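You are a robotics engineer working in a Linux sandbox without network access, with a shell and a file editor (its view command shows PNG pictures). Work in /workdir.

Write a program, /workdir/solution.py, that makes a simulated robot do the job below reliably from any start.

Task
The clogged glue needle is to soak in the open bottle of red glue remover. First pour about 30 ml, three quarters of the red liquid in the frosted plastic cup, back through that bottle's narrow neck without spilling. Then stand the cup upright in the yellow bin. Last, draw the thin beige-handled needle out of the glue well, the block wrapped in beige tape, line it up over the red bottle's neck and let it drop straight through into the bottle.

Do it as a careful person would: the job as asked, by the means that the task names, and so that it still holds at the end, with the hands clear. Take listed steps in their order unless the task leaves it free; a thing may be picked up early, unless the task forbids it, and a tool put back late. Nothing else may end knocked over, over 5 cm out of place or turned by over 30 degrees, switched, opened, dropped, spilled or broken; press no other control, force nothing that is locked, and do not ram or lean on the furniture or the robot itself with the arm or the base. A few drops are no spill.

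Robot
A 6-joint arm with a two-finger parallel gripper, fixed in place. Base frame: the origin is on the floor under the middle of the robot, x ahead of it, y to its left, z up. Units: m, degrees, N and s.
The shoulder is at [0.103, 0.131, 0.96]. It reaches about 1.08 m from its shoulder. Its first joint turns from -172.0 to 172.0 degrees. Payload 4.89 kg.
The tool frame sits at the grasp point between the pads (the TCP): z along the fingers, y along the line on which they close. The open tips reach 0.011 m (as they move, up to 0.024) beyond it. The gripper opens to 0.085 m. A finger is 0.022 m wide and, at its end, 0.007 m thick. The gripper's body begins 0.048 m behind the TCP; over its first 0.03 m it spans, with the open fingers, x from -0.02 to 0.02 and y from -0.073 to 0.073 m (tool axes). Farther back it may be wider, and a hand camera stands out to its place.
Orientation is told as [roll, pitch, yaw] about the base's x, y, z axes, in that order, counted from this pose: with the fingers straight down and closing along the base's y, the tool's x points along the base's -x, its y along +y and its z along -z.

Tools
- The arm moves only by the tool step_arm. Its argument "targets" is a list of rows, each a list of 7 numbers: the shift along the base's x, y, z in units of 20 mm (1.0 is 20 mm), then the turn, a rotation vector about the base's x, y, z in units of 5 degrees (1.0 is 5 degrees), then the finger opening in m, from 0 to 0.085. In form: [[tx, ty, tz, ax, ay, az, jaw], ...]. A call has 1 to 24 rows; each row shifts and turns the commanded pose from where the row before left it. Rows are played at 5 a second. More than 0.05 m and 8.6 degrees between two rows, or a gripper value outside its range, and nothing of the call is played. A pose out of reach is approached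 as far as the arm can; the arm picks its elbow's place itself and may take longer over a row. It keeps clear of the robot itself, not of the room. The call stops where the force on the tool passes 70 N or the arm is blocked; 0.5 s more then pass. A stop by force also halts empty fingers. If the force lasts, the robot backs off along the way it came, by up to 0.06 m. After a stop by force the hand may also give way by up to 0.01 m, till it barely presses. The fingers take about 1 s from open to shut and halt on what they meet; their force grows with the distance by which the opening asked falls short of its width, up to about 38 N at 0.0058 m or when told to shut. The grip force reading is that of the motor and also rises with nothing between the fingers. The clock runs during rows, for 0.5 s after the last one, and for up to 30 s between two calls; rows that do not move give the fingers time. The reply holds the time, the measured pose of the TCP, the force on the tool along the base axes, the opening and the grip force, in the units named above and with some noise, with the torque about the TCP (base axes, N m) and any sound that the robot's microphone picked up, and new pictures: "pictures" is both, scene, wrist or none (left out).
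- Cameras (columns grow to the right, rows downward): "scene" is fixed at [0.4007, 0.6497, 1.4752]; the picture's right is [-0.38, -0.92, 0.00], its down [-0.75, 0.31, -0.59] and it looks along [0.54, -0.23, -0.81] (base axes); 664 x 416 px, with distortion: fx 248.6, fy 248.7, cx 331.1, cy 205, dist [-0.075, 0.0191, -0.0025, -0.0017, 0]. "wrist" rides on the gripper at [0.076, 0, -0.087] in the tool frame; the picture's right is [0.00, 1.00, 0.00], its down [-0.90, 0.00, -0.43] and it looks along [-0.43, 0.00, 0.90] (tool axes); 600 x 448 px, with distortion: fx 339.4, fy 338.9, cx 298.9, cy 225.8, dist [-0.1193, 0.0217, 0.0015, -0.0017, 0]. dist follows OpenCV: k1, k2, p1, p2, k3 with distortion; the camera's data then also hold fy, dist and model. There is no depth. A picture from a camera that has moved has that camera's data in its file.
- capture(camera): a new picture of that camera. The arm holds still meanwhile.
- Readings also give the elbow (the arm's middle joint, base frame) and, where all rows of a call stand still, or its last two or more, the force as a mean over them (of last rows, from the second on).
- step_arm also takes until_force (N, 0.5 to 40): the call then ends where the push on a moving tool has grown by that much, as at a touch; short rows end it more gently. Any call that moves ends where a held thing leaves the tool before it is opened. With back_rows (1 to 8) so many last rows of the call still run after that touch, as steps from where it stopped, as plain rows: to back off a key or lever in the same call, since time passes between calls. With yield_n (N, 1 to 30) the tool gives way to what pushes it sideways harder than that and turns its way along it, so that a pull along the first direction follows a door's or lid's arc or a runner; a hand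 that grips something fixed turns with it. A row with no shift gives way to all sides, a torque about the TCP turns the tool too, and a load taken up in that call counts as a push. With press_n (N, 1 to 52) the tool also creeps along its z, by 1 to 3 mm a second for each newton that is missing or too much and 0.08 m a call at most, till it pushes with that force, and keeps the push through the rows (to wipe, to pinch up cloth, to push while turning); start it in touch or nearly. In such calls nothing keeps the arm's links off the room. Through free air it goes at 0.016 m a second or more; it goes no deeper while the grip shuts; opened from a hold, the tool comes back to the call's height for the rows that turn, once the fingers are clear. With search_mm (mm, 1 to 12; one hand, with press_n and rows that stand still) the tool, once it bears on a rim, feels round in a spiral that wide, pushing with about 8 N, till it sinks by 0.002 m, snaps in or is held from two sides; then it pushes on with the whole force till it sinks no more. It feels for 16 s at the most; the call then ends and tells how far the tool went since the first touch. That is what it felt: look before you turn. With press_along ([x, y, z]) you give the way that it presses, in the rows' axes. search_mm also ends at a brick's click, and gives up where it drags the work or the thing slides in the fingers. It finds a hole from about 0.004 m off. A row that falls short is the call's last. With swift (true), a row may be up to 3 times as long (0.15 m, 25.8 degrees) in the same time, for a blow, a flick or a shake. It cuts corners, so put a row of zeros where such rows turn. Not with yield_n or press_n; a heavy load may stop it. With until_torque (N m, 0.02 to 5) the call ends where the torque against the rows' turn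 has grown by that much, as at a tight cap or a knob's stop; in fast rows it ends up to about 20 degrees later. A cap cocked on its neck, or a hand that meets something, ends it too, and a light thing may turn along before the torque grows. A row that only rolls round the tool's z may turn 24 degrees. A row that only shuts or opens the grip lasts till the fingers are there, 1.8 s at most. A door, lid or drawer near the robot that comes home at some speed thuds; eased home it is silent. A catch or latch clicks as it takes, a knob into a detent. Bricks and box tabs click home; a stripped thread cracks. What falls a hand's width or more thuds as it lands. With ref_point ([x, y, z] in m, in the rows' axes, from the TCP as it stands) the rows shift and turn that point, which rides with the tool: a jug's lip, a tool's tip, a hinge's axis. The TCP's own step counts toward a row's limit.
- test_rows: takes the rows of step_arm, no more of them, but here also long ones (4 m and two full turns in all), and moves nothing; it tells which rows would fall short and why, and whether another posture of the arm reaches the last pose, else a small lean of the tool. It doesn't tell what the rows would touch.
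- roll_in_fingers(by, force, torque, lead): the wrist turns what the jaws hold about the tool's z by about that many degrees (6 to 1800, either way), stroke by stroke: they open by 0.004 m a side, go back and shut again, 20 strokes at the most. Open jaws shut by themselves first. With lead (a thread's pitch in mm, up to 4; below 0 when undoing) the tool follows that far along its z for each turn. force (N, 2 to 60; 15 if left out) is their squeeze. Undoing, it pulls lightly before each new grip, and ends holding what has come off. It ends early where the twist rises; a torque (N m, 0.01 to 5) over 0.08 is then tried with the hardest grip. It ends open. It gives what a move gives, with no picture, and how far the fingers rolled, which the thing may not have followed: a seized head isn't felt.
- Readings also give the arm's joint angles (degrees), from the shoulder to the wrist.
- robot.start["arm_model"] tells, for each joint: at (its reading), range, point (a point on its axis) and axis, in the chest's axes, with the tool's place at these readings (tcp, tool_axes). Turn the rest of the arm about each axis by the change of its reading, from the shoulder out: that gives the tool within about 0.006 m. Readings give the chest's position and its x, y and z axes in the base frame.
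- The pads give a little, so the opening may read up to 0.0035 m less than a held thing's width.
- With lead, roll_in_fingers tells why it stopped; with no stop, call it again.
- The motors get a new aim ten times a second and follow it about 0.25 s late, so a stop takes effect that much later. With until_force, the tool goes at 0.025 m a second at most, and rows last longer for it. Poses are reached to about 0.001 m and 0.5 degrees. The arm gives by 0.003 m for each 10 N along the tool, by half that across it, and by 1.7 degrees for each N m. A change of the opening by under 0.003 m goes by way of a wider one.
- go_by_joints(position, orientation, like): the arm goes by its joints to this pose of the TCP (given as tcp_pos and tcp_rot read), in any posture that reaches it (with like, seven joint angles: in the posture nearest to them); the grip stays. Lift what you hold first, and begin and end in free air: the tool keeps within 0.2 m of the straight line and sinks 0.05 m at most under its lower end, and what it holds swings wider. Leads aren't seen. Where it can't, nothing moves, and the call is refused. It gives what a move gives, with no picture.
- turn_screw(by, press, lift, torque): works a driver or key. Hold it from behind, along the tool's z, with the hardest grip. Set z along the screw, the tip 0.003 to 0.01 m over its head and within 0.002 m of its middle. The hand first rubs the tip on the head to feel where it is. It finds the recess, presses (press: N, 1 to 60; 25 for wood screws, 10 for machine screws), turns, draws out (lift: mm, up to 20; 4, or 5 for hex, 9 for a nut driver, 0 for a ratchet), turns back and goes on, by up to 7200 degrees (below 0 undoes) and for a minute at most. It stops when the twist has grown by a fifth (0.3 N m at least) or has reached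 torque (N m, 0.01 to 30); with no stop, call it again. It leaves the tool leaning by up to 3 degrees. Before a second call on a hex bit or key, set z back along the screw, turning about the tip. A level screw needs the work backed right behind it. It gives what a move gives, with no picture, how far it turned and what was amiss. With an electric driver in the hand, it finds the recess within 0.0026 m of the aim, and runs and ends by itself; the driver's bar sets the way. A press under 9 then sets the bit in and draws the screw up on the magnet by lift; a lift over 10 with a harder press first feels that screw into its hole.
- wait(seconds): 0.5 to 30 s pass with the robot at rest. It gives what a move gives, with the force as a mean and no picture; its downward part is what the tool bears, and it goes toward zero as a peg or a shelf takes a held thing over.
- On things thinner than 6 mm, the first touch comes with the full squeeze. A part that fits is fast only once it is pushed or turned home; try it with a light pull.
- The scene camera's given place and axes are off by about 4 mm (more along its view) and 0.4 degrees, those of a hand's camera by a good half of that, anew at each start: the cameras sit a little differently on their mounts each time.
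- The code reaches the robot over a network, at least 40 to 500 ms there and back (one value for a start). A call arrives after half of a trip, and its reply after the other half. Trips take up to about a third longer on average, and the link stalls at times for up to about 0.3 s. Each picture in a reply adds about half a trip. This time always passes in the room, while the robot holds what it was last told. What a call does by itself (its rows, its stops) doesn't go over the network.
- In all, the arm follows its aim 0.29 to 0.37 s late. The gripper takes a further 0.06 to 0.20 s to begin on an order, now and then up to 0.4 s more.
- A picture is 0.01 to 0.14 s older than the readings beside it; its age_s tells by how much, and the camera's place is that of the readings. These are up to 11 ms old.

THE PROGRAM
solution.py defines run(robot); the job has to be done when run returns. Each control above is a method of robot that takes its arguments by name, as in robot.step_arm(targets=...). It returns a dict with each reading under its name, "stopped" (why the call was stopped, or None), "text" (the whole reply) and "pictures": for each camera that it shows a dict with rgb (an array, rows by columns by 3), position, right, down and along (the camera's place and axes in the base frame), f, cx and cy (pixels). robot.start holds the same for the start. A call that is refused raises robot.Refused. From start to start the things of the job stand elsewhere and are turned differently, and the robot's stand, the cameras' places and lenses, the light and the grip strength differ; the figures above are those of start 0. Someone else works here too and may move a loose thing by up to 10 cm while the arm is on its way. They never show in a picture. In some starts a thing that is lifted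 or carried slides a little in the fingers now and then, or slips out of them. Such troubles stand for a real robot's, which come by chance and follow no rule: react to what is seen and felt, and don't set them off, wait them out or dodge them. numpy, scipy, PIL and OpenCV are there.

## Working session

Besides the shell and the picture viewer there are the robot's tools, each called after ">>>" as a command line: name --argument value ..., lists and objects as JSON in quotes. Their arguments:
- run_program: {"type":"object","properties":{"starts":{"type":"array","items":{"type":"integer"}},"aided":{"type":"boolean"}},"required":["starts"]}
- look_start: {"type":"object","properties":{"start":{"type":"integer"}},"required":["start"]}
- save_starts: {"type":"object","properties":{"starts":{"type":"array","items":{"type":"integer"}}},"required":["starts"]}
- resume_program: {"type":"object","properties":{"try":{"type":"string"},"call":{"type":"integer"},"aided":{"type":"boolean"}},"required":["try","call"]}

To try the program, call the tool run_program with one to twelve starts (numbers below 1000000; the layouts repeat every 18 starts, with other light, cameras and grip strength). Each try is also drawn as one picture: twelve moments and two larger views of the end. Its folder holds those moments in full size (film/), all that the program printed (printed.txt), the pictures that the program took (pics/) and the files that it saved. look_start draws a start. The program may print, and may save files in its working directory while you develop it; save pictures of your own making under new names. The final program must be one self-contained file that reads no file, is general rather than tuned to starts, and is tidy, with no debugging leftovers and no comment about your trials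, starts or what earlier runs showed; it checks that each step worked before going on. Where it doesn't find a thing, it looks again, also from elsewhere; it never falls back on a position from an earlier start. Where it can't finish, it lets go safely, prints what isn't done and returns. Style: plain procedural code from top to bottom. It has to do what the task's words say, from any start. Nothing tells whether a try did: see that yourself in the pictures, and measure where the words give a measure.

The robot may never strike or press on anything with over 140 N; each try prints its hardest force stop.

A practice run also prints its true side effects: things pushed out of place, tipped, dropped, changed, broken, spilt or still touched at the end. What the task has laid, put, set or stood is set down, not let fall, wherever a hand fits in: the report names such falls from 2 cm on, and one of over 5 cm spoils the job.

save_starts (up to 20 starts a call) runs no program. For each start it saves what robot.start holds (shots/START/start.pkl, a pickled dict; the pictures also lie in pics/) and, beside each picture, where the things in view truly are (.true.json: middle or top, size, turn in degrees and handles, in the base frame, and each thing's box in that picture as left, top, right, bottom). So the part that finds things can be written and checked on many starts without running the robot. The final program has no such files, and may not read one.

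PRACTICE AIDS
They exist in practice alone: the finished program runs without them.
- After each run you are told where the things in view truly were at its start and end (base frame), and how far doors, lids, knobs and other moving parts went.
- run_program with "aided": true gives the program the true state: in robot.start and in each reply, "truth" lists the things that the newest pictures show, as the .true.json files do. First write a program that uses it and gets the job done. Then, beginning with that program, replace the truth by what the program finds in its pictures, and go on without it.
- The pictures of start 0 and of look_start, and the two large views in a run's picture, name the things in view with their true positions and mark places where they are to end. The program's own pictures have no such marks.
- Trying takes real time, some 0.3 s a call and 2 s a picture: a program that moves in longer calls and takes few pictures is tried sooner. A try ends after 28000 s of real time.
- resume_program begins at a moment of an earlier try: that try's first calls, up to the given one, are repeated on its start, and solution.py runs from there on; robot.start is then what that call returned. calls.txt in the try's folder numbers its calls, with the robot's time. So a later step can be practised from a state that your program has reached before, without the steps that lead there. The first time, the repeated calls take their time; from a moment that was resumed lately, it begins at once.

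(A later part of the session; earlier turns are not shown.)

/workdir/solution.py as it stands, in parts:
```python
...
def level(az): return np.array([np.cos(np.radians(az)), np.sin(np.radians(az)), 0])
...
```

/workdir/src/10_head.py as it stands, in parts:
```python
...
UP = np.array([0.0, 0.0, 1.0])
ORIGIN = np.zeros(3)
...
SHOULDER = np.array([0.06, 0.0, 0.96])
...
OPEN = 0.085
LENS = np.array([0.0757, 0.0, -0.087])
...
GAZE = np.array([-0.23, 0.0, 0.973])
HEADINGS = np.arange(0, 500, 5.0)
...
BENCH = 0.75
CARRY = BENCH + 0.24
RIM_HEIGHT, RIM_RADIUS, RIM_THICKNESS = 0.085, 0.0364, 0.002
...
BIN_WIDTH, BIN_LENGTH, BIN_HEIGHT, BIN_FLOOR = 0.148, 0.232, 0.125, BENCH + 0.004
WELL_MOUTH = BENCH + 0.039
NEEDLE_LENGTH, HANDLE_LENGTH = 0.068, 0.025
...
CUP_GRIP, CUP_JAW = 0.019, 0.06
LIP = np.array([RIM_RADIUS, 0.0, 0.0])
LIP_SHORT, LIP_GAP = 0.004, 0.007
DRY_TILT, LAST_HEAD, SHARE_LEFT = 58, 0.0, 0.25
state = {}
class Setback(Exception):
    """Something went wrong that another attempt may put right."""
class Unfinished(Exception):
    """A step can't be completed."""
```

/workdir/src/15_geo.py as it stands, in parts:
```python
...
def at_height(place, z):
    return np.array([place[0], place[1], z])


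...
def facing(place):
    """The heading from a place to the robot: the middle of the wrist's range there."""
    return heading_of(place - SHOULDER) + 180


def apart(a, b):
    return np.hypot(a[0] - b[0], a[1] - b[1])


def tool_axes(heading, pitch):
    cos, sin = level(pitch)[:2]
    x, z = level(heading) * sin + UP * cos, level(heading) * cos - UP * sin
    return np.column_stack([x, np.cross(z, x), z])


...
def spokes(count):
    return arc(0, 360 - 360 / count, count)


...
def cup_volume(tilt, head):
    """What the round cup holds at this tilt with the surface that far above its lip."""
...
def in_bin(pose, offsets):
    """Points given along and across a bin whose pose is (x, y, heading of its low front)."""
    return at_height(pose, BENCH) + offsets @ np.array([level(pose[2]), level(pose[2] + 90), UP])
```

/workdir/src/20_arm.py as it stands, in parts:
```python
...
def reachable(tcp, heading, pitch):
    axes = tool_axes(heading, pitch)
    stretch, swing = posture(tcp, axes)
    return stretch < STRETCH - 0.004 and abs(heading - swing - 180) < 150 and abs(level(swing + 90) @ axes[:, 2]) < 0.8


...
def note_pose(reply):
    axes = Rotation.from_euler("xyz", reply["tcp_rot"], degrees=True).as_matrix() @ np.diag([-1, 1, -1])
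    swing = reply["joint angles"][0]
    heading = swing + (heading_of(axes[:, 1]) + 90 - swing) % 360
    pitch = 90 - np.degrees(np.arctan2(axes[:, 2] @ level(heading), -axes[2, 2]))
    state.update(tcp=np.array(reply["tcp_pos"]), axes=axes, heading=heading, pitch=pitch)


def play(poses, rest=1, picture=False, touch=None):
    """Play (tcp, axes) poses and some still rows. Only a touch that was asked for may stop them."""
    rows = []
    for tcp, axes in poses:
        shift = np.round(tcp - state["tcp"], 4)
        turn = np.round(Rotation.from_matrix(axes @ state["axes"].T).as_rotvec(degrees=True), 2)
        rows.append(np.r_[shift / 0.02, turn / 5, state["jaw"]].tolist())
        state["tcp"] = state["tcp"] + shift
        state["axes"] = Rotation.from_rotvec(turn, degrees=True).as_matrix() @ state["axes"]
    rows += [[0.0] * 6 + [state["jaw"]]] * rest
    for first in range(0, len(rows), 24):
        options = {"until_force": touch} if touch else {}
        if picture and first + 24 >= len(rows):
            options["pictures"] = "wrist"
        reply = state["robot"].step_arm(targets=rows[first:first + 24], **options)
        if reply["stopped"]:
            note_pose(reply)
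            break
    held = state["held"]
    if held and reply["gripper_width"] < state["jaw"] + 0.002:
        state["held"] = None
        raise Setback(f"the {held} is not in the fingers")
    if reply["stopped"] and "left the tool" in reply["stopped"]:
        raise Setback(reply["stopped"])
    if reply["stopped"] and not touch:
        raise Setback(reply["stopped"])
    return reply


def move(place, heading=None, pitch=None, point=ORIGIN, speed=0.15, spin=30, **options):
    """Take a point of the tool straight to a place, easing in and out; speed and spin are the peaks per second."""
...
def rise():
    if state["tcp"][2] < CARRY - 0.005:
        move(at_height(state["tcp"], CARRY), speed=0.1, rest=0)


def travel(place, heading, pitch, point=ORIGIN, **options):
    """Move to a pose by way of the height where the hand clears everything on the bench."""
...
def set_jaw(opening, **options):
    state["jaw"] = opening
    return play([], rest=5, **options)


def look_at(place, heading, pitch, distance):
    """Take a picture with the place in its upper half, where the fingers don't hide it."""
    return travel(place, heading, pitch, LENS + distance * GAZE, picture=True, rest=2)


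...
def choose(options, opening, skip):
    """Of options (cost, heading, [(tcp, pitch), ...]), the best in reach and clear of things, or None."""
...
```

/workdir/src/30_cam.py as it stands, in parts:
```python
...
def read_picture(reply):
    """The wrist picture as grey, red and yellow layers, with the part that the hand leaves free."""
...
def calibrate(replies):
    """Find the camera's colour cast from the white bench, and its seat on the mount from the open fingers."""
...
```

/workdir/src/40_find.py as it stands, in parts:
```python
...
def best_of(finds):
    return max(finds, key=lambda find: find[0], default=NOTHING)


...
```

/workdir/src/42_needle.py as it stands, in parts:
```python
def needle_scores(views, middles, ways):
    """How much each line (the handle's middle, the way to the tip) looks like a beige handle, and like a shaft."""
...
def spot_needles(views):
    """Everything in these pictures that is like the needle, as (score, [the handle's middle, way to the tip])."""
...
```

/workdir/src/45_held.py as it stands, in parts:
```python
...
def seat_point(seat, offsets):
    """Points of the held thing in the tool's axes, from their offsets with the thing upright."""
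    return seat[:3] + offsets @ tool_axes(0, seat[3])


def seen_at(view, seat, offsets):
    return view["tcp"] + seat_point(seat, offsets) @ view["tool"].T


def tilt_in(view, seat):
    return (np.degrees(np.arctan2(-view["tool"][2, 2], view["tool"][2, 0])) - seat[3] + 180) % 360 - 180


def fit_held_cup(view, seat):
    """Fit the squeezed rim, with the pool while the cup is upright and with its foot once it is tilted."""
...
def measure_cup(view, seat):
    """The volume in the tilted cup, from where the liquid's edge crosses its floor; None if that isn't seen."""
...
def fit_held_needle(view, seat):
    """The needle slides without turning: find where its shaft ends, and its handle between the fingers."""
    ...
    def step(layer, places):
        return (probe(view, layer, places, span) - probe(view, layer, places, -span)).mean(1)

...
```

```bash
cd /workdir && python3 - <<'E'
p='src/20_arm.py'; s=open(p).read()
s=s.replace('''    if reply["stopped"] and "left the tool" in reply["stopped"]:
        raise Setback(reply["stopped"])
    if reply["stopped"] and not touch:
''','''    if reply["stopped"] and not (touch and "force" in reply["stopped"]):
''')
s=s.replace('''    return travel(place, heading, pitch, LENS + distance * GAZE, picture=True, rest=2)
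''','''    point = LENS + distance * GAZE
    steepest = state["seat"][3] + DRY_TILT - 10 if state["held"] == "cup" else 130
    while pitch < steepest and not reachable(place - tool_axes(heading, pitch) @ point, heading, pitch):
        pitch += 3
    return travel(place, heading, pitch, point, picture=True, rest=2)
''')
open(p,'w').write(s)
E
cat > src/50_job.py <<'E'


# Looking round

SPOTTERS = {"cup": (spot_cup, 0.47), "bottle": (spot_bottle, 0.48), "bin": (spot_bin, 0.72),
            "well": (spot_well, 0.7), "glue bottle": (spot_glue_bottle, 0.82)}


def notice(name, views):
    spot, enough = SPOTTERS[name]
    score, place = best_of(map(spot, views))
    if score > enough:
        state["places"][name] = place
    return score > enough


def lookout(bearing, distance):
    return at_height(SHOULDER + level(bearing) * distance, BENCH)


def overview(place):
    return look_at(place, facing(place), 84, 0.52)


def search(name, skip=0):
    """Look over the bench from one place after another, beginning near where the thing was last."""
    places = [lookout(bearing, distance) for distance in (0.9, 0.7, 1.05) for bearing in (58, 32, 80, 10, 45)]
    if name in state["places"]:
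        places.sort(key=lambda place: apart(place, state["places"][name]))
    if not any(notice(name, [read_picture(overview(place))]) for place in places[skip:] + places[:skip]):
        raise Unfinished(f"the {name} can't be found")


def survey():
    replies = [overview(lookout(bearing, 0.77)) for bearing in (15, 45, 70)]
    calibrate(replies)
    state["first views"] = [read_picture(reply) for reply in replies]
    for name in SPOTTERS:
        if not notice(name, state["first views"]) and name != "glue bottle":
            search(name)


def close_in(name, take_picture):
    """Look at a thing from close by till it is where it was last seen; search for it if it has gone."""
    for attempt in range(5):
        before = state["places"][name]
        view = read_picture(take_picture())
        notice("glue bottle", [view])
        if not notice(name, [view]):
            search(name, attempt)
        elif apart(before, state["places"][name]) < 0.01:
            return view
    raise Setback(f"the {name} is not seen clearly")


# The cup

def plan_pour(seat):
    neck, lip = state["places"]["bottle"], seat_point(seat, LIP)
    stages = ((DRY_TILT, 0.025), (68, LIP_GAP), (86, LIP_GAP))
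    return choose([(1e-4 * abs(heading - facing(neck) + 5), heading,
                    [(neck + UP * gap - tool_axes(heading, seat[3] + tilt) @ lip, seat[3] + tilt) for tilt, gap in stages])
                   for heading in HEADINGS], 2 * RIM_RADIUS, ["cup", "bottle"])


def fresh_seat():
    """How to hold the cup: with the flattest hand that reaches both the cup and the bottle."""
    for pitch in (70, 76, 82, 88, 94):
        seat = np.r_[UP * CUP_GRIP @ tool_axes(0, pitch), pitch]
        if plan_pour(seat) and plan_cup_grip(pitch):
            return seat
    raise Unfinished("there is no clear way to take the cup and pour from it")


def plan_cup_grip(pitch):
    grip = at_height(state["places"]["cup"], BENCH + RIM_HEIGHT - CUP_GRIP)
    return choose([(5e-5 * abs(heading - facing(grip)), heading, [(grip, pitch), (grip + UP * 0.1, pitch)])
                   for heading in HEADINGS], OPEN, ["cup"])


def hover_over_cup(height):
    heading, (grip, pitch) = plan_cup_grip(fresh_seat()[3])
    return travel(grip + UP * height, heading, pitch, picture=True, rest=2)


def track_cup(view):
    """Follow the cup's slides in the fingers; small changes are averaged as noise."""
    score, seat = fit_held_cup(view, state["seat"])
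    if score < 0.25:
        raise Setback("the cup is not seen in the fingers")
    change = seat - state["seat"]
    state["seat"] = seat - change / 2 if np.linalg.norm(change[:3]) < 0.002 and abs(change[3]) < 1.5 else seat


def pick_up_cup():
    set_jaw(OPEN)
    notice("bottle", [close_in("cup", lambda: hover_over_cup(0.14))])
    close_in("cup", lambda: hover_over_cup(0.06))
    seat = fresh_seat()
    heading, (grip, pitch) = plan_cup_grip(seat[3])
    travel(grip + UP * 0.04, heading, pitch)
    if move(grip, speed=0.04, touch=5)["stopped"]:
        raise Setback("the fingers met something on the way to the cup")
    state.update(held="cup", seat=seat)
    set_jaw(CUP_JAW)
    track_cup(read_picture(move(grip + UP * 0.015, speed=0.03, picture=True, rest=2)))
    rise()


def set_cup_down(floor):
    """Lower the cup, upright, till it stands on this spot; then let go and rise."""
    foot = -UP * RIM_HEIGHT
    for height in (0.04, 0.012):
        seat = state["seat"]
        reply = move(floor + UP * height, pitch=seat[3], point=seat_point(seat, foot), speed=0.06, picture=True, touch=8)
        if reply["stopped"]:
            raise Setback("something is in the cup's way down")
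        track_cup(read_picture(reply))
    seat = state["seat"]
    move(floor + UP * 0.007, pitch=seat[3], point=seat_point(seat, foot), speed=0.03, spin=10)
    if not move(floor - UP * 0.01, point=seat_point(seat, foot), speed=0.01, touch=3)["stopped"]:
        raise Setback("the cup met nothing to stand on")
    state["held"] = None
    set_jaw(OPEN)
    rise()


def look_at_bottle():
    neck = state["places"]["bottle"]
    return look_at(neck, facing(neck) - 5, min(state["seat"][3] + 35, 115), 0.22)


def hold_lip(tilt, gap, spin=12, rest=2):
    """Tilt the cup about its lip, held this far over the neck, and see how it sits."""
    aim = state["places"]["bottle"] - level(state["heading"]) * LIP_SHORT + UP * gap
    seat = state["seat"]
    view = read_picture(move(aim, pitch=seat[3] + tilt, point=seat_point(seat, LIP),
                             speed=0.05, spin=spin, rest=rest, picture=True))
    track_cup(view)
    return view


def line_up_cup():
    """Bring the lip over the neck, still short of pouring, and measure what the cup holds."""
    for _ in range(4):
        view = hold_lip(DRY_TILT, 0.02, rest=6)
        score, neck = fit_bottle(view, state["places"]["bottle"], 0.003)
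        if score < 0.4:
            raise Setback("the bottle's neck is not under the cup")
        state["places"]["bottle"] = neck
        volume = measure_cup(view, state["seat"])
        if volume is not None and apart(seen_at(view, state["seat"], LIP), neck) < LIP_SHORT + 0.004:
            return volume
    raise Setback("the cup's lip and its liquid are not seen over the neck")


def tilt_leaving(volume):
    return brentq(lambda tilt: cup_volume(tilt, LAST_HEAD) - volume, 20, 89)


def tip_cup(volume, last_tilt):
    """Tilt slowly from just short of pouring to the last tilt, let it run out, and tilt back over the neck."""
    first_tilt = min(tilt_leaving(volume) - 3, last_tilt - 3)
    hold_lip(first_tilt - 3, LIP_GAP, spin=8)
    for tilt in np.linspace(first_tilt, last_tilt, int((last_tilt - first_tilt) / 3) + 2):
        hold_lip(tilt, LIP_GAP, spin=3, rest=0)
    hold_lip(last_tilt, LIP_GAP, rest=6)
    hold_lip(DRY_TILT + 8, LIP_GAP, rest=4)


def back_off_cup():
    """Stop any flow, then lift the lip clear and right the cup."""
    seat = state["seat"]
    lip = seat_point(seat, LIP)
    for tilt, lift in ((DRY_TILT, 0.002), (DRY_TILT - 10, 0.05), (10, 0.06)):
        if state["pitch"] > seat[3] + tilt + 1:
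            move(state["tcp"] + state["axes"] @ lip + UP * lift, pitch=seat[3] + tilt, point=lip,
                 speed=0.08, spin=20, rest=0)


def pour():
    if not state["held"]:
        pick_up_cup()
    track_cup(close_in("bottle", look_at_bottle))
    plan = plan_pour(state["seat"])
    if not plan:
        put_cup_back()
        raise Setback("the bottle can't be reached with this grip")
    seat = state["seat"]
    move(state["places"]["bottle"] + UP * 0.08, plan[0], seat[3] + DRY_TILT - 8, seat_point(seat, LIP),
         speed=0.08, spin=20, rest=0)
    volume = line_up_cup()
    goal = state.setdefault("full", volume) * SHARE_LEFT
    last_tilt = tilt_leaving(goal + 1)
    for _ in range(4):
        if volume < goal + 2:
            break
        tip_cup(volume, last_tilt)
        volume = line_up_cup()
        last_tilt += min(tilt_leaving(goal) - tilt_leaving(volume), 4)
    back_off_cup()
    print(f"Poured about {state['full'] - volume:.0f} of {state['full']:.0f} ml.")
    if volume > goal + 4:
        raise Setback("too little ran out of the cup")


def put_cup_back():
    heading, (grip, pitch) = plan_cup_grip(state["seat"][3])
    travel(at_height(grip, CARRY), heading, pitch)
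    set_cup_down(at_height(grip, BENCH))


def plan_bin():
    """A spot on the bin's floor, and a heading that leaves the hand most room between the walls."""
    pose, seat = state["places"]["bin"], state["seat"]
    options = []
    for heading in (pose[2] + 90) % 15 + np.arange(0, 500, 15):
        for along, across in np.mgrid[-0.04:0.041:0.02, -0.016:0.017:0.008].reshape(2, -1).T:
            rim = at_height(in_bin(pose, np.array([along, across, 0])), BIN_FLOOR + RIM_HEIGHT)
            tcp = rim - tool_axes(heading, seat[3]) @ seat[:3]
            cost = 0.05 * abs(along) + 0.3 * abs(across) + 2e-5 * abs(heading - facing(pose))
            options.append((cost, heading, [(tcp, seat[3]), (tcp + UP * 0.14, seat[3])]))
    plan = choose(options, OPEN, ["cup"])
    if not plan:
        raise Unfinished("the hand can't reach into the bin")
    heading, (tcp, pitch) = plan
    return heading, at_height(tcp + tool_axes(heading, pitch) @ seat[:3], BIN_FLOOR)


def hover_over_bin():
    heading, floor = plan_bin()
    seat = state["seat"]
    return travel(at_height(floor, CARRY + CUP_GRIP), heading, seat[3], seat[:3], picture=True, rest=2)


def cup_stands_in_bin():
    pose = state["places"]["bin"]
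    offset = state["places"]["cup"] - pose
    return abs(offset @ level(pose[2])) < BIN_LENGTH / 2 and abs(offset @ level(pose[2] + 90)) < BIN_WIDTH / 2


def bin_the_cup():
    if state["held"]:
        track_cup(close_in("bin", hover_over_bin))
        hover_over_bin()
        set_cup_down(plan_bin()[1])
    middle = at_height(state["places"]["bin"], BIN_FLOOR)
    if not notice("cup", [read_picture(play([], picture=True))]):
        if not notice("cup", [read_picture(look_at(middle, facing(middle), 76, 0.33))]):
            search("cup")
    if not cup_stands_in_bin():
        pick_up_cup()
        raise Setback("the cup is not in the bin")


# The needle

def views_round(place, distance):
    return [read_picture(look_at(place, facing(place) + turn, 100, distance)) for turn in (-65, 55, -5)]


def in_well(needle):
    middle, way = needle
    return way[2] < -0.8 and np.linalg.norm(np.cross(state["places"]["well"] - middle, way)) < 0.01


def likeliest_needle(views):
    """The needle in the well, or else what is most like it and wasn't there at first; None if there is none."""
    finds = []
    for score, needle in spot_needles(views):
        if in_well(needle):
            finds.append((score + 0.15, needle))
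        else:
            before = max(needle_scores([view], needle[:1], needle[1:])[0][0] for view in state["first views"])
            finds.append((score - max(before, 0), needle))
    score, needle = best_of(finds)
    return needle if score > 0.25 else None


def find_needle():
    if "needle" not in state["places"]:
        close_in("well", lambda: look_at(state["places"]["well"], facing(state["places"]["well"]), 90, 0.3))
        state["places"]["needle"] = state["places"]["well"]
    last = at_height(state["places"]["needle"], WELL_MOUTH)
    for place in [last, *(last + 0.13 * spokes(4))]:
        views = views_round(place, 0.29)
        needle = likeliest_needle(views)
        if needle is not None:
            if in_well(needle):
                state["first views"] += views
            return needle
    raise Unfinished("the needle can't be found")


def plan_needle_grip(needle):
    """Close across the handle: deep in the fingers if it stands, with their very ends if it lies."""
    middle, way = needle
    bite = np.array([0.003, 0, 0.004] if middle[2] > BENCH + 0.045 else [-0.002, 0, 0.016])
    options = []
    for heading in HEADINGS:
        askew = abs(way @ level(heading + 90))
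        slope = np.degrees(np.arctan2(-way[2], way @ level(heading)))
        if askew < 0.6 and -50 < slope < 100:
            pitch = slope + np.clip(90 - slope, 30, 80)
            options.append((0.08 * askew, heading, [(middle - tool_axes(heading, pitch) @ bite, pitch)]))
    plan = choose(options, NEEDLE_JAW, ["cup", "well"])
    if not plan:
        raise Unfinished("the hand can't get at the needle")
    return plan


def pick_up_needle():
    set_jaw(OPEN)
    needle = find_needle()
    middle, way = needle
    state["places"]["needle"] = middle
    heading, (grip, pitch) = plan_needle_grip(needle)
    out = -way if in_well(needle) else UP
    state["jaw"] = NEEDLE_JAW
    view = read_picture(travel(grip + out * 0.035, heading, pitch, picture=True, rest=2))
    shifts = np.linspace(-0.004, 0.004, 33)[:, None] * level(heading + 90)
    scores = needle_scores([view], middle + shifts, np.tile(way, (len(shifts), 1)))[0]
    if scores.max() < 0.15:
        raise Setback("the needle is not in front of the fingers")
    shift = shifts[scores.argmax()]
    if move(grip + shift, speed=0.02, touch=3, rest=2)["stopped"]:
        move(state["tcp"] + UP * 0.0005)
    tip = (middle + way * (NEEDLE_LENGTH - HANDLE_LENGTH / 2) - state["tcp"]) @ state["axes"]
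    forward, _, along = way @ state["axes"]
    state.update(held="needle", seat=np.array([tip[0], 0, tip[2], 90 + np.degrees(np.arctan2(forward, along))]))
    set_jaw(0.0)
    move(state["tcp"] + out * 0.06, speed=0.03)
    rise()


def track_needle(view):
    score, seat = fit_held_needle(view, state["seat"])
    if score > 0.45:
        state["seat"] = seat
    return score > 0.45


def line_up_needle():
    """Hang the needle plumb with its tip a little over the neck."""
    track_needle(close_in("bottle", look_at_bottle))
    neck, seat = state["places"]["bottle"], state["seat"]
    plan = choose([(1e-4 * abs(heading - facing(neck) + 5), heading,
                    [(neck + UP * gap - tool_axes(heading, seat[3]) @ seat[:3], seat[3]) for gap in (-NEEDLE_DIP, 0.02)])
                   for heading in HEADINGS], NEEDLE_JAW, ["cup", "bottle"])
    if not plan:
        raise Unfinished("the needle can't be held over the bottle")
    travel(neck + UP * 0.06, plan[0], seat[3], seat[:3])
    for gap in (0.02, 0.012, 0.03, 0.012):
        aim = state["places"]["bottle"] + UP * gap
        view = read_picture(move(aim, point=state["seat"][:3], speed=0.06, picture=True, rest=2))
        score, neck = fit_bottle(view, state["places"]["bottle"], 0.003)
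        if score > 0.4:
            state["places"]["bottle"] = neck
        elif seat[3] < 140:
            raise Setback("the bottle's neck is not under the needle")
        if track_needle(view) and gap < 0.015:
            return
    raise Setback("the needle is not seen in the fingers")


def drop_the_needle():
    if not state["held"]:
        pick_up_needle()
    line_up_needle()
    neck, tip = state["places"]["bottle"], state["seat"][:3]
    move(neck + UP * 0.006, point=tip, speed=0.03)
    if move(neck - UP * NEEDLE_DIP, point=tip, speed=0.02, touch=2.5, rest=2)["stopped"]:
        raise Setback("the needle's tip met the bottle")
    state["held"] = None
    state["places"]["needle"] = neck
    if track_needle(read_picture(set_jaw(NEEDLE_JAW, picture=True))):
        raise Setback("the needle clings to a finger")
    rise()
    set_jaw(OPEN)
    if likeliest_needle(views_round(at_height(neck, BENCH), 0.34)) is not None:
        raise Setback("the needle missed the bottle")


# The whole job

def get_clear():
    if state["held"] == "cup":
        back_off_cup()
    rise()


def persist(step):
    for _ in range(7):
        try:
            get_clear()
            return step()
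        except Setback as setback:
            print(f"Trying again: {setback}.")
    raise Unfinished("it failed each time")


def let_go():
    """Put down whatever is held where the cup first stood."""
    if state["held"] == "cup":
        put_cup_back()


def run(robot):
    state.clear()
    state.update(robot=robot, jaw=OPEN, held=None, mount=ORIGIN, places={})
    note_pose(robot.start)
    steps = {"find the things": survey, "pour the remover into its bottle": pour,
             "stand the cup in the bin": bin_the_cup, "drop the needle into the bottle": drop_the_needle}
    try:
        for name in list(steps):
            persist(steps[name])
            del steps[name]
        print("Done.")
    except (Unfinished, robot.Refused) as trouble:
        print(f"Stopped: {trouble}. Not done: {'; '.join(steps)}.")
        try:
            persist(let_go)
        except (Unfinished, robot.Refused) as trouble:
            print(f"The {state['held']} could not be put down: {trouble}.")
E
sed -i 's/^DRY_TILT, LAST_HEAD.*/&\nNEEDLE_JAW, NEEDLE_DIP = 0.02, 0.008/' src/10_head.py
cat > dev/rec.py <<'E'


# ---- development recorder (not part of the final program)
import pickle as _pk, traceback as _tb
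np.set_printoptions(precision=4, suppress=True, linewidth=220)
_log = open('log.txt', 'w')
_n = [0]
def _say(*a): print(*a, file=_log, flush=True)
_play = play
def play(poses, **k):
    robot = state['robot']
    return _play(poses, **k)
class _Robot:
    def __init__(s, r): s.r = r; s.start = r.start; s.Refused = r.Refused; s.calls = 0
    def step_arm(s, **k):
        r = s.r.step_arm(**k); s.calls += 1; s.last = r
        if r['stopped'] or r.get('heard'): _say('  call', s.calls, r['clock'], (r['stopped'] or '')[:60], r.get('heard'), r['tcp_pos'], r['force'])
        if r['pictures']:
            _n[0] += 1
            st = {a: b for a, b in state.items() if a not in ('robot', 'first views')}
            who = [f.name for f in _tb.extract_stack() if f.name not in ('play', 'move', 'travel', 'step_arm', 'run', 'persist', 'f', '<module>', '<lambda>', '<listcomp>', 'look_at', 'main')][-2:]
            _pk.dump(dict(r, state=st, who=who), open(f'p{_n[0]:03d}.pkl', 'wb'))
            _say(f"p{_n[0]} call {s.calls} t{r['clock']} {'/'.join(who)} h{state['heading']:.0f} p{state['pitch']:.1f} w{r['gripper_width']}")
        return r
def _wrap(name, show):
    g = globals()[name]
    def f(*a, **k):
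        out = g(*a, **k); _say('     ', name, show(out, *a)); return out
    globals()[name] = f
_fmt = lambda o, *a: f'{o[0]:.2f} {o[1]}'
for _k, (_f, _t) in list(SPOTTERS.items()):
    if _k != 'glue bottle':
        _wrap(_f.__name__, _fmt); SPOTTERS[_k] = (globals()[_f.__name__], _t)
_wrap('fit_held_cup', lambda o, v, s: f"{o[0]:.2f} {o[1]} tilt {tilt_in(v, o[1]):.1f} lip {((seen_at(v, o[1], LIP) - state['places']['bottle']) @ np.array([level(state['heading']), level(state['heading'] + 90), UP]).T * 1000).round(1)}")
_wrap('fit_held_needle', _fmt); _wrap('measure_cup', lambda o, *a: o)
_wrap('spot_needles', lambda o, *a: ' '.join(f'{q:.2f}{n[0].round(3)}' for q, n in sorted(o, key=lambda f: -f[0])[:4]))
_wrap('likeliest_needle', lambda o, *a: None if o is None else o.ravel())
_fb = fit_bottle
def fit_bottle(v, n, s):
    o = _fb(v, n, s)
    if s < 0.005: _say('      neck', _fmt(o))
    return o
_run = run
def run(robot):
    _run(_Robot(robot))
E
cat > build.sh <<'E'
#!/bin/bash
# ./build.sh [dev files...]  -> solution.py
cd /workdir; cat src/*.py "$@" > solution.py; python3 -m py_compile solution.py; rm -rf __pycache__; wc -l solution.py
E
chmod +x build.sh
cat > dev/dry.py <<'E'
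SHARE_LEFT = 1.0
E
./build.sh dev/rec.py dev/dry.py
```

```text
1137 solution.py
```

>>> run_program --starts '[0,5,17]'

```text
start 0: the program ran to its end; ended at 182 s after 60 calls; force stops 0; side effects: none; picture: runs/014_start0/film.png
truly, at the start (base frame, m): frosted plastic cup middle [0.497, 0.601, 0.793], turned -27.0 degrees; glue remover bottle middle [0.568, 0.781, 0.816], turned -6.0 degrees; reject bin top [0.83, 0.198, 0.754], turned -26.0 degrees
truly, at the end (base frame, m): frosted plastic cup middle [0.827, 0.198, 0.797], turned -104.0 degrees; glue remover bottle middle [0.568, 0.781, 0.816], turned -6.0 degrees; lid middle [0.689, 0.617, 0.868], turned 115.0 degrees; lid middle [0.636, 0.849, 0.758], turned -45.0 degrees; glue bottle middle [0.689, 0.617, 0.811], turned 115.0 degrees; tank hull middle [0.314, 0.734, 0.759], turned 35.0 degrees; spare wheel middle [0.658, 0.542, 0.751], turned -45.0 degrees; spare wheel middle [0.691, 0.543, 0.753], turned -45.0 degrees; hatch cover middle [0.675, 0.52, 0.752], turned -5.0 degrees; hatch cover middle [0.688, 0.52, 0.755], turned 25.0 degrees; domed cream lid middle [0.76, 0.561, 0.779], turned -45.0 degrees; spare wheel middle [0.689, 0.521, 0.753], turned -45.0 degrees; wheel dish middle [0.697, 0.515, 0.757], turned -45.0 degrees; armour plate middle [0.71, 0.526, 0.752], turned -5.0 degrees; hand cream pot middle [0.76, 0.561, 0.759], turned -45.0 degrees; rolled tape stub middle [0.728, 0.523, 0.754], turned -42.0 degrees
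truly, parts that move: tweezer arm turns from 0 (shut) to 6 (open) degrees: -0 at the start, -0 to -0 on the way, -0 at the end
Poured about 0 of 38 ml.
Done.

start 5: the program ran to its end; ended at 206 s after 74 calls; force stops 0; side effects: none; picture: runs/014_start5/film.png
truly, at the start (base frame, m): frosted plastic cup middle [0.293, 0.813, 0.793], turned 26.0 degrees; glue remover bottle middle [0.25, 0.602, 0.816], turned 139.0 degrees; glue needle middle [0.441, 0.52, 0.788], turned -44.0 degrees
truly, at the end (base frame, m): frosted plastic cup middle [0.718, 0.223, 0.797], turned -171.0 degrees; glue remover bottle middle [0.25, 0.602, 0.816], turned 139.0 degrees; armour plate middle [0.324, 0.547, 0.751], turned 5.0 degrees; tank hull middle [0.296, 0.462, 0.762], turned -58.0 degrees; tank hull middle [0.173, 0.734, 0.759], turned 35.0 degrees; black dipping cap middle [0.389, 0.493, 0.754], turned -45.0 degrees; taped glue well middle [0.444, 0.514, 0.769], turned -45.0 degrees; lid middle [0.548, 0.617, 0.868], turned 115.0 degrees; tow hook middle [0.419, 0.411, 0.754], turned 18.0 degrees; tweezer arm middle [0.375, 0.364, 0.757], turned to -0.0 degrees (shut 0.0, open 6.0); tow hook middle [0.428, 0.414, 0.754], turned -84.0 degrees; tow hook middle [0.422, 0.406, 0.754], turned -67.0 degrees; tow hook middle [0.426, 0.41, 0.752], turned 33.0 degrees; hook dish middle [0.441, 0.424, 0.757], turned -45.0 degrees; tow hook middle [0.429, 0.407, 0.754], turned 62.0 degrees; tow hook middle [0.438, 0.413, 0.754], turned -71.0 degrees
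truly, parts that move: dial turns from 0 (shut) to 355 (open) degrees: 0 at the start, 0 to 0 on the way, 0 at the end; tweezer arm turns from 0 (shut) to 6 (open) degrees: -0 at the start, -0 to -0 on the way, -0 at the end
Poured about 0 of 36 ml.
Trying again: the needle missed the bottle.
Stopped: the hand can't get at the needle. Not done: drop the needle into the bottle.

start 17: the program ran to its end; ended at 189 s after 64 calls; force stops 0; side effects: none; picture: runs/014_start17/film.png
truly, at the start (base frame, m): frosted plastic cup middle [0.523, 0.69, 0.793], turned 37.0 degrees; glue remover bottle middle [0.507, 0.892, 0.816], turned -150.0 degrees; glue needle middle [0.547, 0.556, 0.788], turned -44.0 degrees
truly, at the end (base frame, m): frosted plastic cup middle [0.921, 0.277, 0.797], turned 75.0 degrees; glue remover bottle middle [0.507, 0.892, 0.816], turned -150.0 degrees; lid middle [0.601, 0.884, 0.758], turned -45.0 degrees; lid middle [0.654, 0.652, 0.868], turned 115.0 degrees; glue bottle middle [0.654, 0.652, 0.811], turned 115.0 degrees; taped glue well middle [0.55, 0.55, 0.769], turned -44.0 degrees; black dipping cap middle [0.495, 0.529, 0.754], turned -45.0 degrees; domed cream lid middle [0.725, 0.596, 0.779], turned -45.0 degrees; tank hull middle [0.401, 0.498, 0.762], turned -58.0 degrees; wheel dish middle [0.662, 0.55, 0.757], turned -45.0 degrees; hand cream pot middle [0.725, 0.596, 0.759], turned -45.0 degrees; hair tie middle [0.725, 0.594, 0.752]; bag of spare wheels middle [0.77, 0.655, 0.754]; hook dish middle [0.547, 0.459, 0.757], turned -45.0 degrees
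truly, parts that move: tweezer arm turns from 0 (shut) to 6 (open) degrees: -0 at the start, -0 to -0 on the way, -0 at the end; counting scale tare button slides from 0 (shut) to 2 (open) mm: -0 at the start, -0 to -0 on the way, -0 at the end
Poured about 0 of 36 ml.
Done.
```

```bash
cd /workdir; cut -c1-190 runs/014_start5/log.txt; grep -h -A1 spot_needles runs/014_start{0,17}/log.txt
```

```text
p1 call 2 t8.6 survey/overview h195 p87.0 w0.0853
p2 call 3 t13.3 survey/overview h225 p87.0 w0.0853
p3 call 4 t17.5 survey/overview h250 p87.0 w0.0853
      spot_cup 0.16 [ 0.8359 -0.1507  0.8346]
      spot_cup 0.64 [0.2956 0.8101 0.8352]
      spot_cup 0.68 [0.2942 0.8124 0.8334]
      spot_bottle 0.26 [ 0.7695 -0.0641  0.8832]
      spot_bottle 0.24 [0.2973 0.575  0.8827]
      spot_bottle 0.73 [0.25   0.6015 0.8828]
      spot_bin 0.94 [  0.7182   0.223  202.536 ]
      spot_bin 0.91 [  0.7178   0.2207 201.3528]
      spot_bin 0.00 None
      spot_well 0.17 [0.6974 0.4286 0.789 ]
      spot_well 0.94 [0.4403 0.5161 0.789 ]
      spot_well 0.96 [0.4387 0.5164 0.789 ]
p4 call 7 t26.8 close_in/hover_over_cup h315 p70.0 w0.0853
      spot_cup 0.62 [0.2923 0.8131 0.8333]
      spot_bottle 0.55 [0.2494 0.602  0.8829]
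p5 call 8 t29.1 close_in/hover_over_cup h315 p70.0 w0.0853
      spot_cup 0.62 [0.2925 0.813  0.8342]
p6 call 12 t37.6 pour/pick_up_cup h315 p70.0 w0.068
      fit_held_cup 0.63 [ 0.0058 -0.0004 -0.0156 69.2891] tilt 0.8 lip [-81.8 180.1 -36.3]
p7 call 15 t47.8 close_in/look_at_bottle h248 p104.3 w0.0671
      spot_bottle 0.76 [0.2493 0.6007 0.8828]
      fit_held_cup 0.65 [ 0.0061 -0.0004 -0.0156 70.4546] tilt 33.7 lip [ 46.7  -0.3 123.2]
p8 call 17 t54.1 line_up_cup/hold_lip h250 p127.9 w0.0671
      fit_held_cup 0.60 [ 0.0061 -0.0003 -0.0155 69.8362] tilt 58.0 lip [-2.4  0.1 19.1]
      neck 0.63 [0.2492 0.6014 0.8824]
      measure_cup 35.67546579782707
p9 call 21 t71.1 close_in/hover_over_bin h113 p69.9 w0.0671
      spot_bin 0.89 [  0.7193   0.2231 202.7919]
      fit_held_cup 0.70 [ 0.0049  0.0001 -0.0162 70.1724] tilt -0.3 lip [-495.  -288.2  126.4]
p10 call 22 t73.1 bin_the_cup/hover_over_bin h113 p70.0 w0.0671
p11 call 23 t80.0 bin_the_cup/set_cup_down h113 p70.0 w0.0671
      fit_held_cup 0.64 [ 0.0047  0.0003 -0.0157 69.8657] tilt -0.0 lip [-496.1 -287.4   -4.1]
p12 call 24 t82.2 bin_the_cup/set_cup_down h113 p69.9 w0.0665
      fit_held_cup 0.66 [ 0.0052 -0.0002 -0.017  69.7985] tilt 0.0 lip [-494.7 -286.8  -30.6]
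  call 26 85.9 stopped in row 8: the force on the tool changed by as much a None [0.7188, 0.2238, 0.8229] [-0.1, -0.4, 0.7]
p13 call 29 t92.3 _run_code/bin_the_cup h113 p69.9 w0.0854
      spot_cup 0.82 [0.7171 0.2222 0.8351]
p14 call 32 t101.2 find_needle/close_in h234 p90.0 w0.0854
      spot_well 0.96 [0.4388 0.5155 0.789 ]
p15 call 34 t106.2 find_needle/views_round h169 p100.0 w0.0854
p16 call 38 t115.0 find_needle/views_round h289 p100.0 w0.0854
p17 call 41 t120.5 find_needle/views_round h229 p100.0 w0.0854
      spot_needles 0.68[0.444 0.524 0.808] 0.68[0.444 0.524 0.808] 0.43[0.654 0.486 0.751] 0.39[0.578 0.524 0.756]
      likeliest_needle [ 0.4438  0.5241  0.8081 -0.0983 -0.1927 -0.9763]
p18 call 44 t128.6 drop_the_needle/pick_up_needle h245 p107.5 w0.0199
p19 call 49 t146.0 close_in/look_at_bottle h248 p115.0 w0.0037
      spot_bottle 0.69 [0.2493 0.601  0.8823]
      fit_held_needle 0.50 [  0.0343   0.       0.0483 119.9996]
p20 call 51 t150.1 drop_the_needle/line_up_needle h250 p120.0 w0.0037
      neck 0.64 [0.2495 0.6013 0.8819]
      fit_held_needle 0.45 [  0.034    0.       0.0496 119.9996]
p21 call 52 t151.5 drop_the_needle/line_up_needle h250 p120.0 w0.0037
      neck 0.65 [0.2492 0.6017 0.8818]
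      fit_held_needle 0.45 [  0.034    0.       0.0496 119.9996]
p22 call 53 t153.3 drop_the_needle/line_up_needle h250 p120.0 w0.0037
      neck 0.68 [0.2493 0.6015 0.882 ]
      fit_held_needle 0.57 [  0.0345   0.       0.0476 119.9996]
p23 call 54 t155.1 drop_the_needle/line_up_needle h250 p120.0 w0.0037
      neck 0.65 [0.2491 0.6013 0.8824]
      fit_held_needle 0.48 [  0.034    0.       0.0496 119.9996]
p24 call 57 t160.7 drop_the_needle/set_jaw h250 p120.0 w0.0198
      fit_held_needle 0.00 [  0.029    0.       0.0421 119.9996]
p25 call 60 t169.1 drop_the_needle/views_round h188 p100.0 w0.085
p26 call 62 t176.1 drop_the_needle/views_round h308 p100.0 w0.085
p27 call 63 t179.9 drop_the_needle/views_round h248 p100.0 w0.085
      spot_needles 0.47[0.321 0.546 0.754] 0.32[0.18  0.524 0.804] 0.31[0.185 0.516 0.828] 0.26[0.166 0.51  0.808]
      likeliest_needle [ 0.1803  0.5241  0.8036  0.1822 -0.1292 -0.9747]
p28 call 66 t188.7 find_needle/views_round h188 p100.0 w0.085
p29 call 70 t197.6 find_needle/views_round h308 p100.0 w0.085
p30 call 73 t203.1 find_needle/views_round h248 p100.0 w0.085
      spot_needles 0.50[0.321 0.546 0.754] 0.31[0.179 0.524 0.826] 0.21[0.168 0.535 0.796] 0.21[0.142 0.527 0.763]
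      likeliest_needle [ 0.1794  0.5237  0.8256  0.1053 -0.1255  0.9865]
      spot_needles 0.80[0.585 0.525 0.806] 0.80[0.585 0.525 0.807] 0.63[0.825 0.496 0.748] 0.48[0.798 0.487 0.747]
      likeliest_needle [ 0.5851  0.5253  0.8062 -0.1179 -0.1922 -0.9742]
--
      spot_needles 
      likeliest_needle None
--
      spot_needles 0.55[0.551 0.561 0.807] 0.41[0.797 0.5   0.748] 0.36[0.765 0.498 0.751] 0.30[0.693 0.558 0.755]
      likeliest_needle [ 0.551   0.5608  0.8071 -0.1143 -0.2337 -0.9656]
--
      spot_needles 
      likeliest_needle None
```

View /workdir/runs/014_start5/film.png

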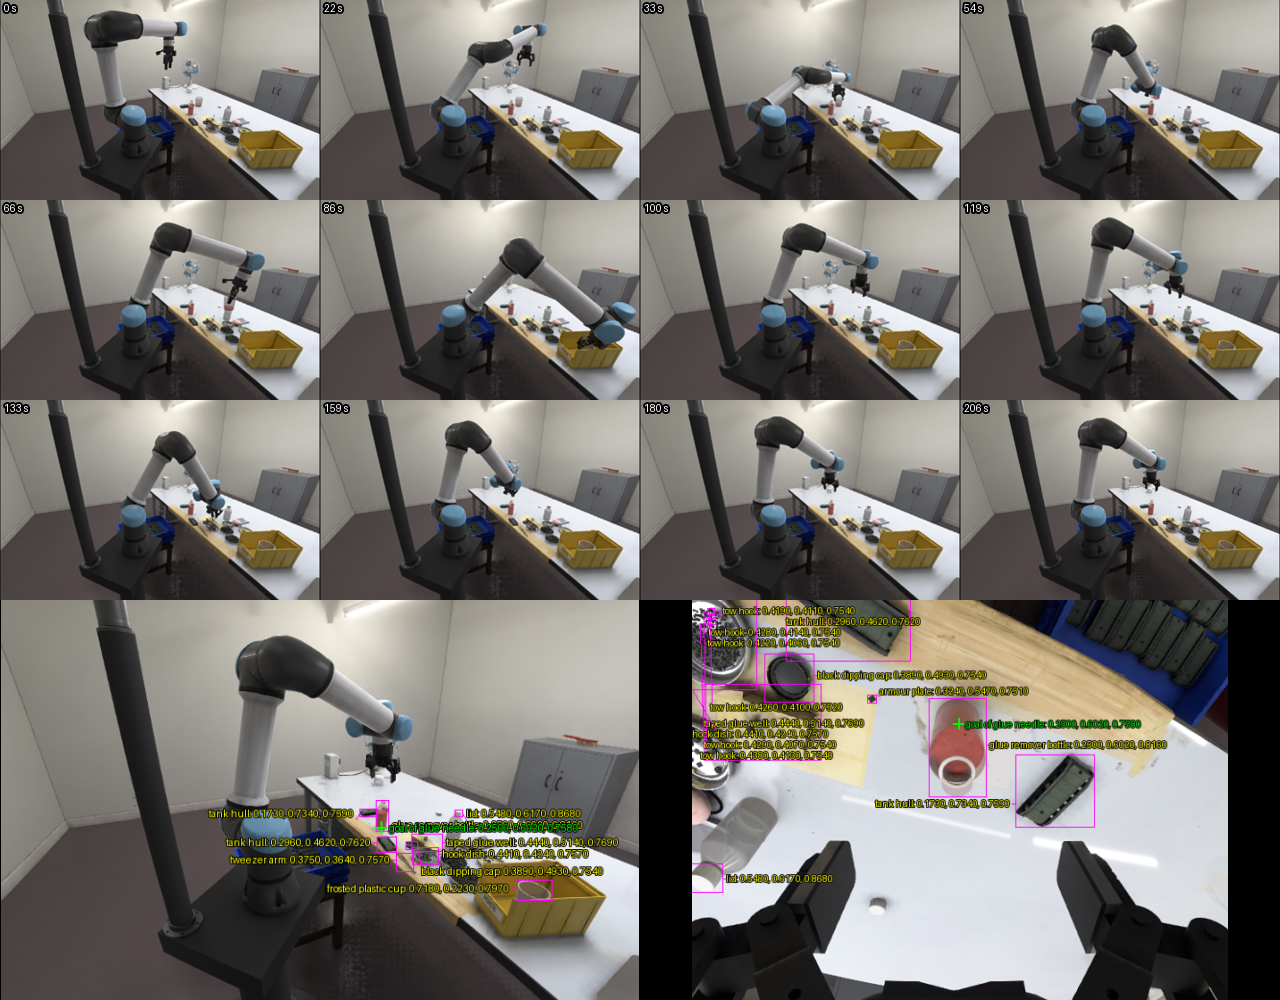

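```bash
cd /workdir && cat > dev/only_pour.py <<'E'
def drop_the_needle():
    look_at(state["places"]["bottle"] - UP * 0.05, facing(state["places"]["bottle"]), 120, 0.25)
E
./build.sh dev/rec.py dev/only_pour.py
```

```text
1138 solution.py
```

>>> run_program --starts '[1,9,17]'

```text
start 1: the program ran to its end; ended at 150 s after 50 calls; force stops 0; side effects: none; picture: runs/015_start1/film.png
truly, at the start (base frame, m): frosted plastic cup middle [0.543, 0.652, 0.793], turned 138.0 degrees; glue remover bottle middle [0.742, 0.697, 0.816], turned -67.0 degrees; glue needle middle [0.583, 0.52, 0.788], turned -44.0 degrees
truly, at the end (base frame, m): frosted plastic cup middle [0.855, 0.179, 0.797], turned -5.0 degrees; glue remover bottle middle [0.742, 0.697, 0.816], turned -67.0 degrees; lid middle [0.69, 0.617, 0.868], turned 115.0 degrees; glue bottle middle [0.69, 0.617, 0.811], turned 115.0 degrees; domed cream lid middle [0.76, 0.56, 0.779], turned -45.0 degrees; hand cream pot middle [0.76, 0.56, 0.759], turned -45.0 degrees; hair tie middle [0.761, 0.558, 0.752]; bag of spare wheels middle [0.806, 0.619, 0.754]; wheel dish middle [0.697, 0.515, 0.757], turned -45.0 degrees; taped glue well middle [0.585, 0.514, 0.769], turned -45.0 degrees; lid middle [0.636, 0.849, 0.758], turned -45.0 degrees; hatch cover middle [0.823, 0.496, 0.752], turned -45.0 degrees; taped flap dish middle [0.81, 0.466, 0.756], turned -45.0 degrees; plate dish middle [0.682, 0.422, 0.757], turned -45.0 degrees; black dipping cap middle [0.531, 0.493, 0.754], turned -45.0 degrees; hook dish middle [0.583, 0.424, 0.757], turned -45.0 degrees
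truly, parts that move: tweezer arm turns from 0 (shut) to 6 (open) degrees: -0 at the start, -0 to -0 on the way, -0 at the end
Poured about 37 of 42 ml.
Done.

start 9: the program ran to its end; ended at 152 s after 49 calls; force stops 0; side effects: none; picture: runs/015_start9/film.png
truly, at the start (base frame, m): frosted plastic cup middle [0.331, 0.827, 0.793], turned -167.0 degrees; glue remover bottle middle [0.381, 0.935, 0.816], turned -106.0 degrees; glue needle middle [0.476, 0.556, 0.788], turned -44.0 degrees; tweezer arm middle [0.41, 0.4, 0.757], turned to -0.0 degrees (shut 0.0, open 6.0); steel tweezers middle [0.417, 0.403, 0.757], turned 123.0 degrees
truly, at the end (base frame, m): frosted plastic cup middle [0.795, 0.263, 0.797], turned 30.0 degrees; glue remover bottle middle [0.381, 0.935, 0.816], turned -106.0 degrees; lid middle [0.53, 0.884, 0.758], turned -45.0 degrees; tank hull middle [0.208, 0.769, 0.759], turned 35.0 degrees; glue bottle middle [0.583, 0.652, 0.811], turned 115.0 degrees; taped glue well middle [0.479, 0.55, 0.769], turned -45.0 degrees; black dipping cap middle [0.424, 0.529, 0.754], turned -45.0 degrees; tank hull middle [0.331, 0.498, 0.762], turned -58.0 degrees
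truly, parts that move: tweezer arm turns from 0 (shut) to 6 (open) degrees: -0 at the start, -0 to -0 on the way, -0 at the end; dial turns from 0 (shut) to 355 (open) degrees: 0 at the start, 0 to 0 on the way, 0 at the end; counting scale tare button slides from 0 (shut) to 2 (open) mm: -0 at the start, -0 to -0 on the way, -0 at the end
Poured about 30 of 37 ml.
Done.

start 17: the program ran to its end; ended at 150 s after 47 calls; force stops 0; side effects: none; picture: runs/015_start17/film.png
truly, at the start (base frame, m): frosted plastic cup middle [0.523, 0.69, 0.793], turned 37.0 degrees; glue remover bottle middle [0.507, 0.892, 0.816], turned -150.0 degrees; glue needle middle [0.547, 0.556, 0.788], turned -44.0 degrees
truly, at the end (base frame, m): glue remover bottle middle [0.507, 0.892, 0.816], turned -150.0 degrees; lid middle [0.601, 0.884, 0.758], turned -45.0 degrees; glue bottle middle [0.654, 0.652, 0.811], turned 115.0 degrees; taped glue well middle [0.549, 0.55, 0.769], turned -45.0 degrees; black dipping cap middle [0.495, 0.529, 0.754], turned -45.0 degrees; domed cream lid middle [0.725, 0.596, 0.779], turned -45.0 degrees; hand cream pot middle [0.725, 0.596, 0.759], turned -45.0 degrees; wheel dish middle [0.662, 0.55, 0.757], turned -45.0 degrees; tank hull middle [0.401, 0.498, 0.762], turned -58.0 degrees; bag of spare wheels middle [0.77, 0.655, 0.754]; hair tie middle [0.725, 0.594, 0.752]; hook dish middle [0.547, 0.459, 0.757], turned -45.0 degrees
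truly, parts that move: tweezer arm turns from 0 (shut) to 6 (open) degrees: -0 at the start, -0 to -0 on the way, -0 at the end; counting scale tare button slides from 0 (shut) to 2 (open) mm: -0 at the start, -0 to -0 on the way, -0 at the end
Poured about 32 of 40 ml.
Done.
```

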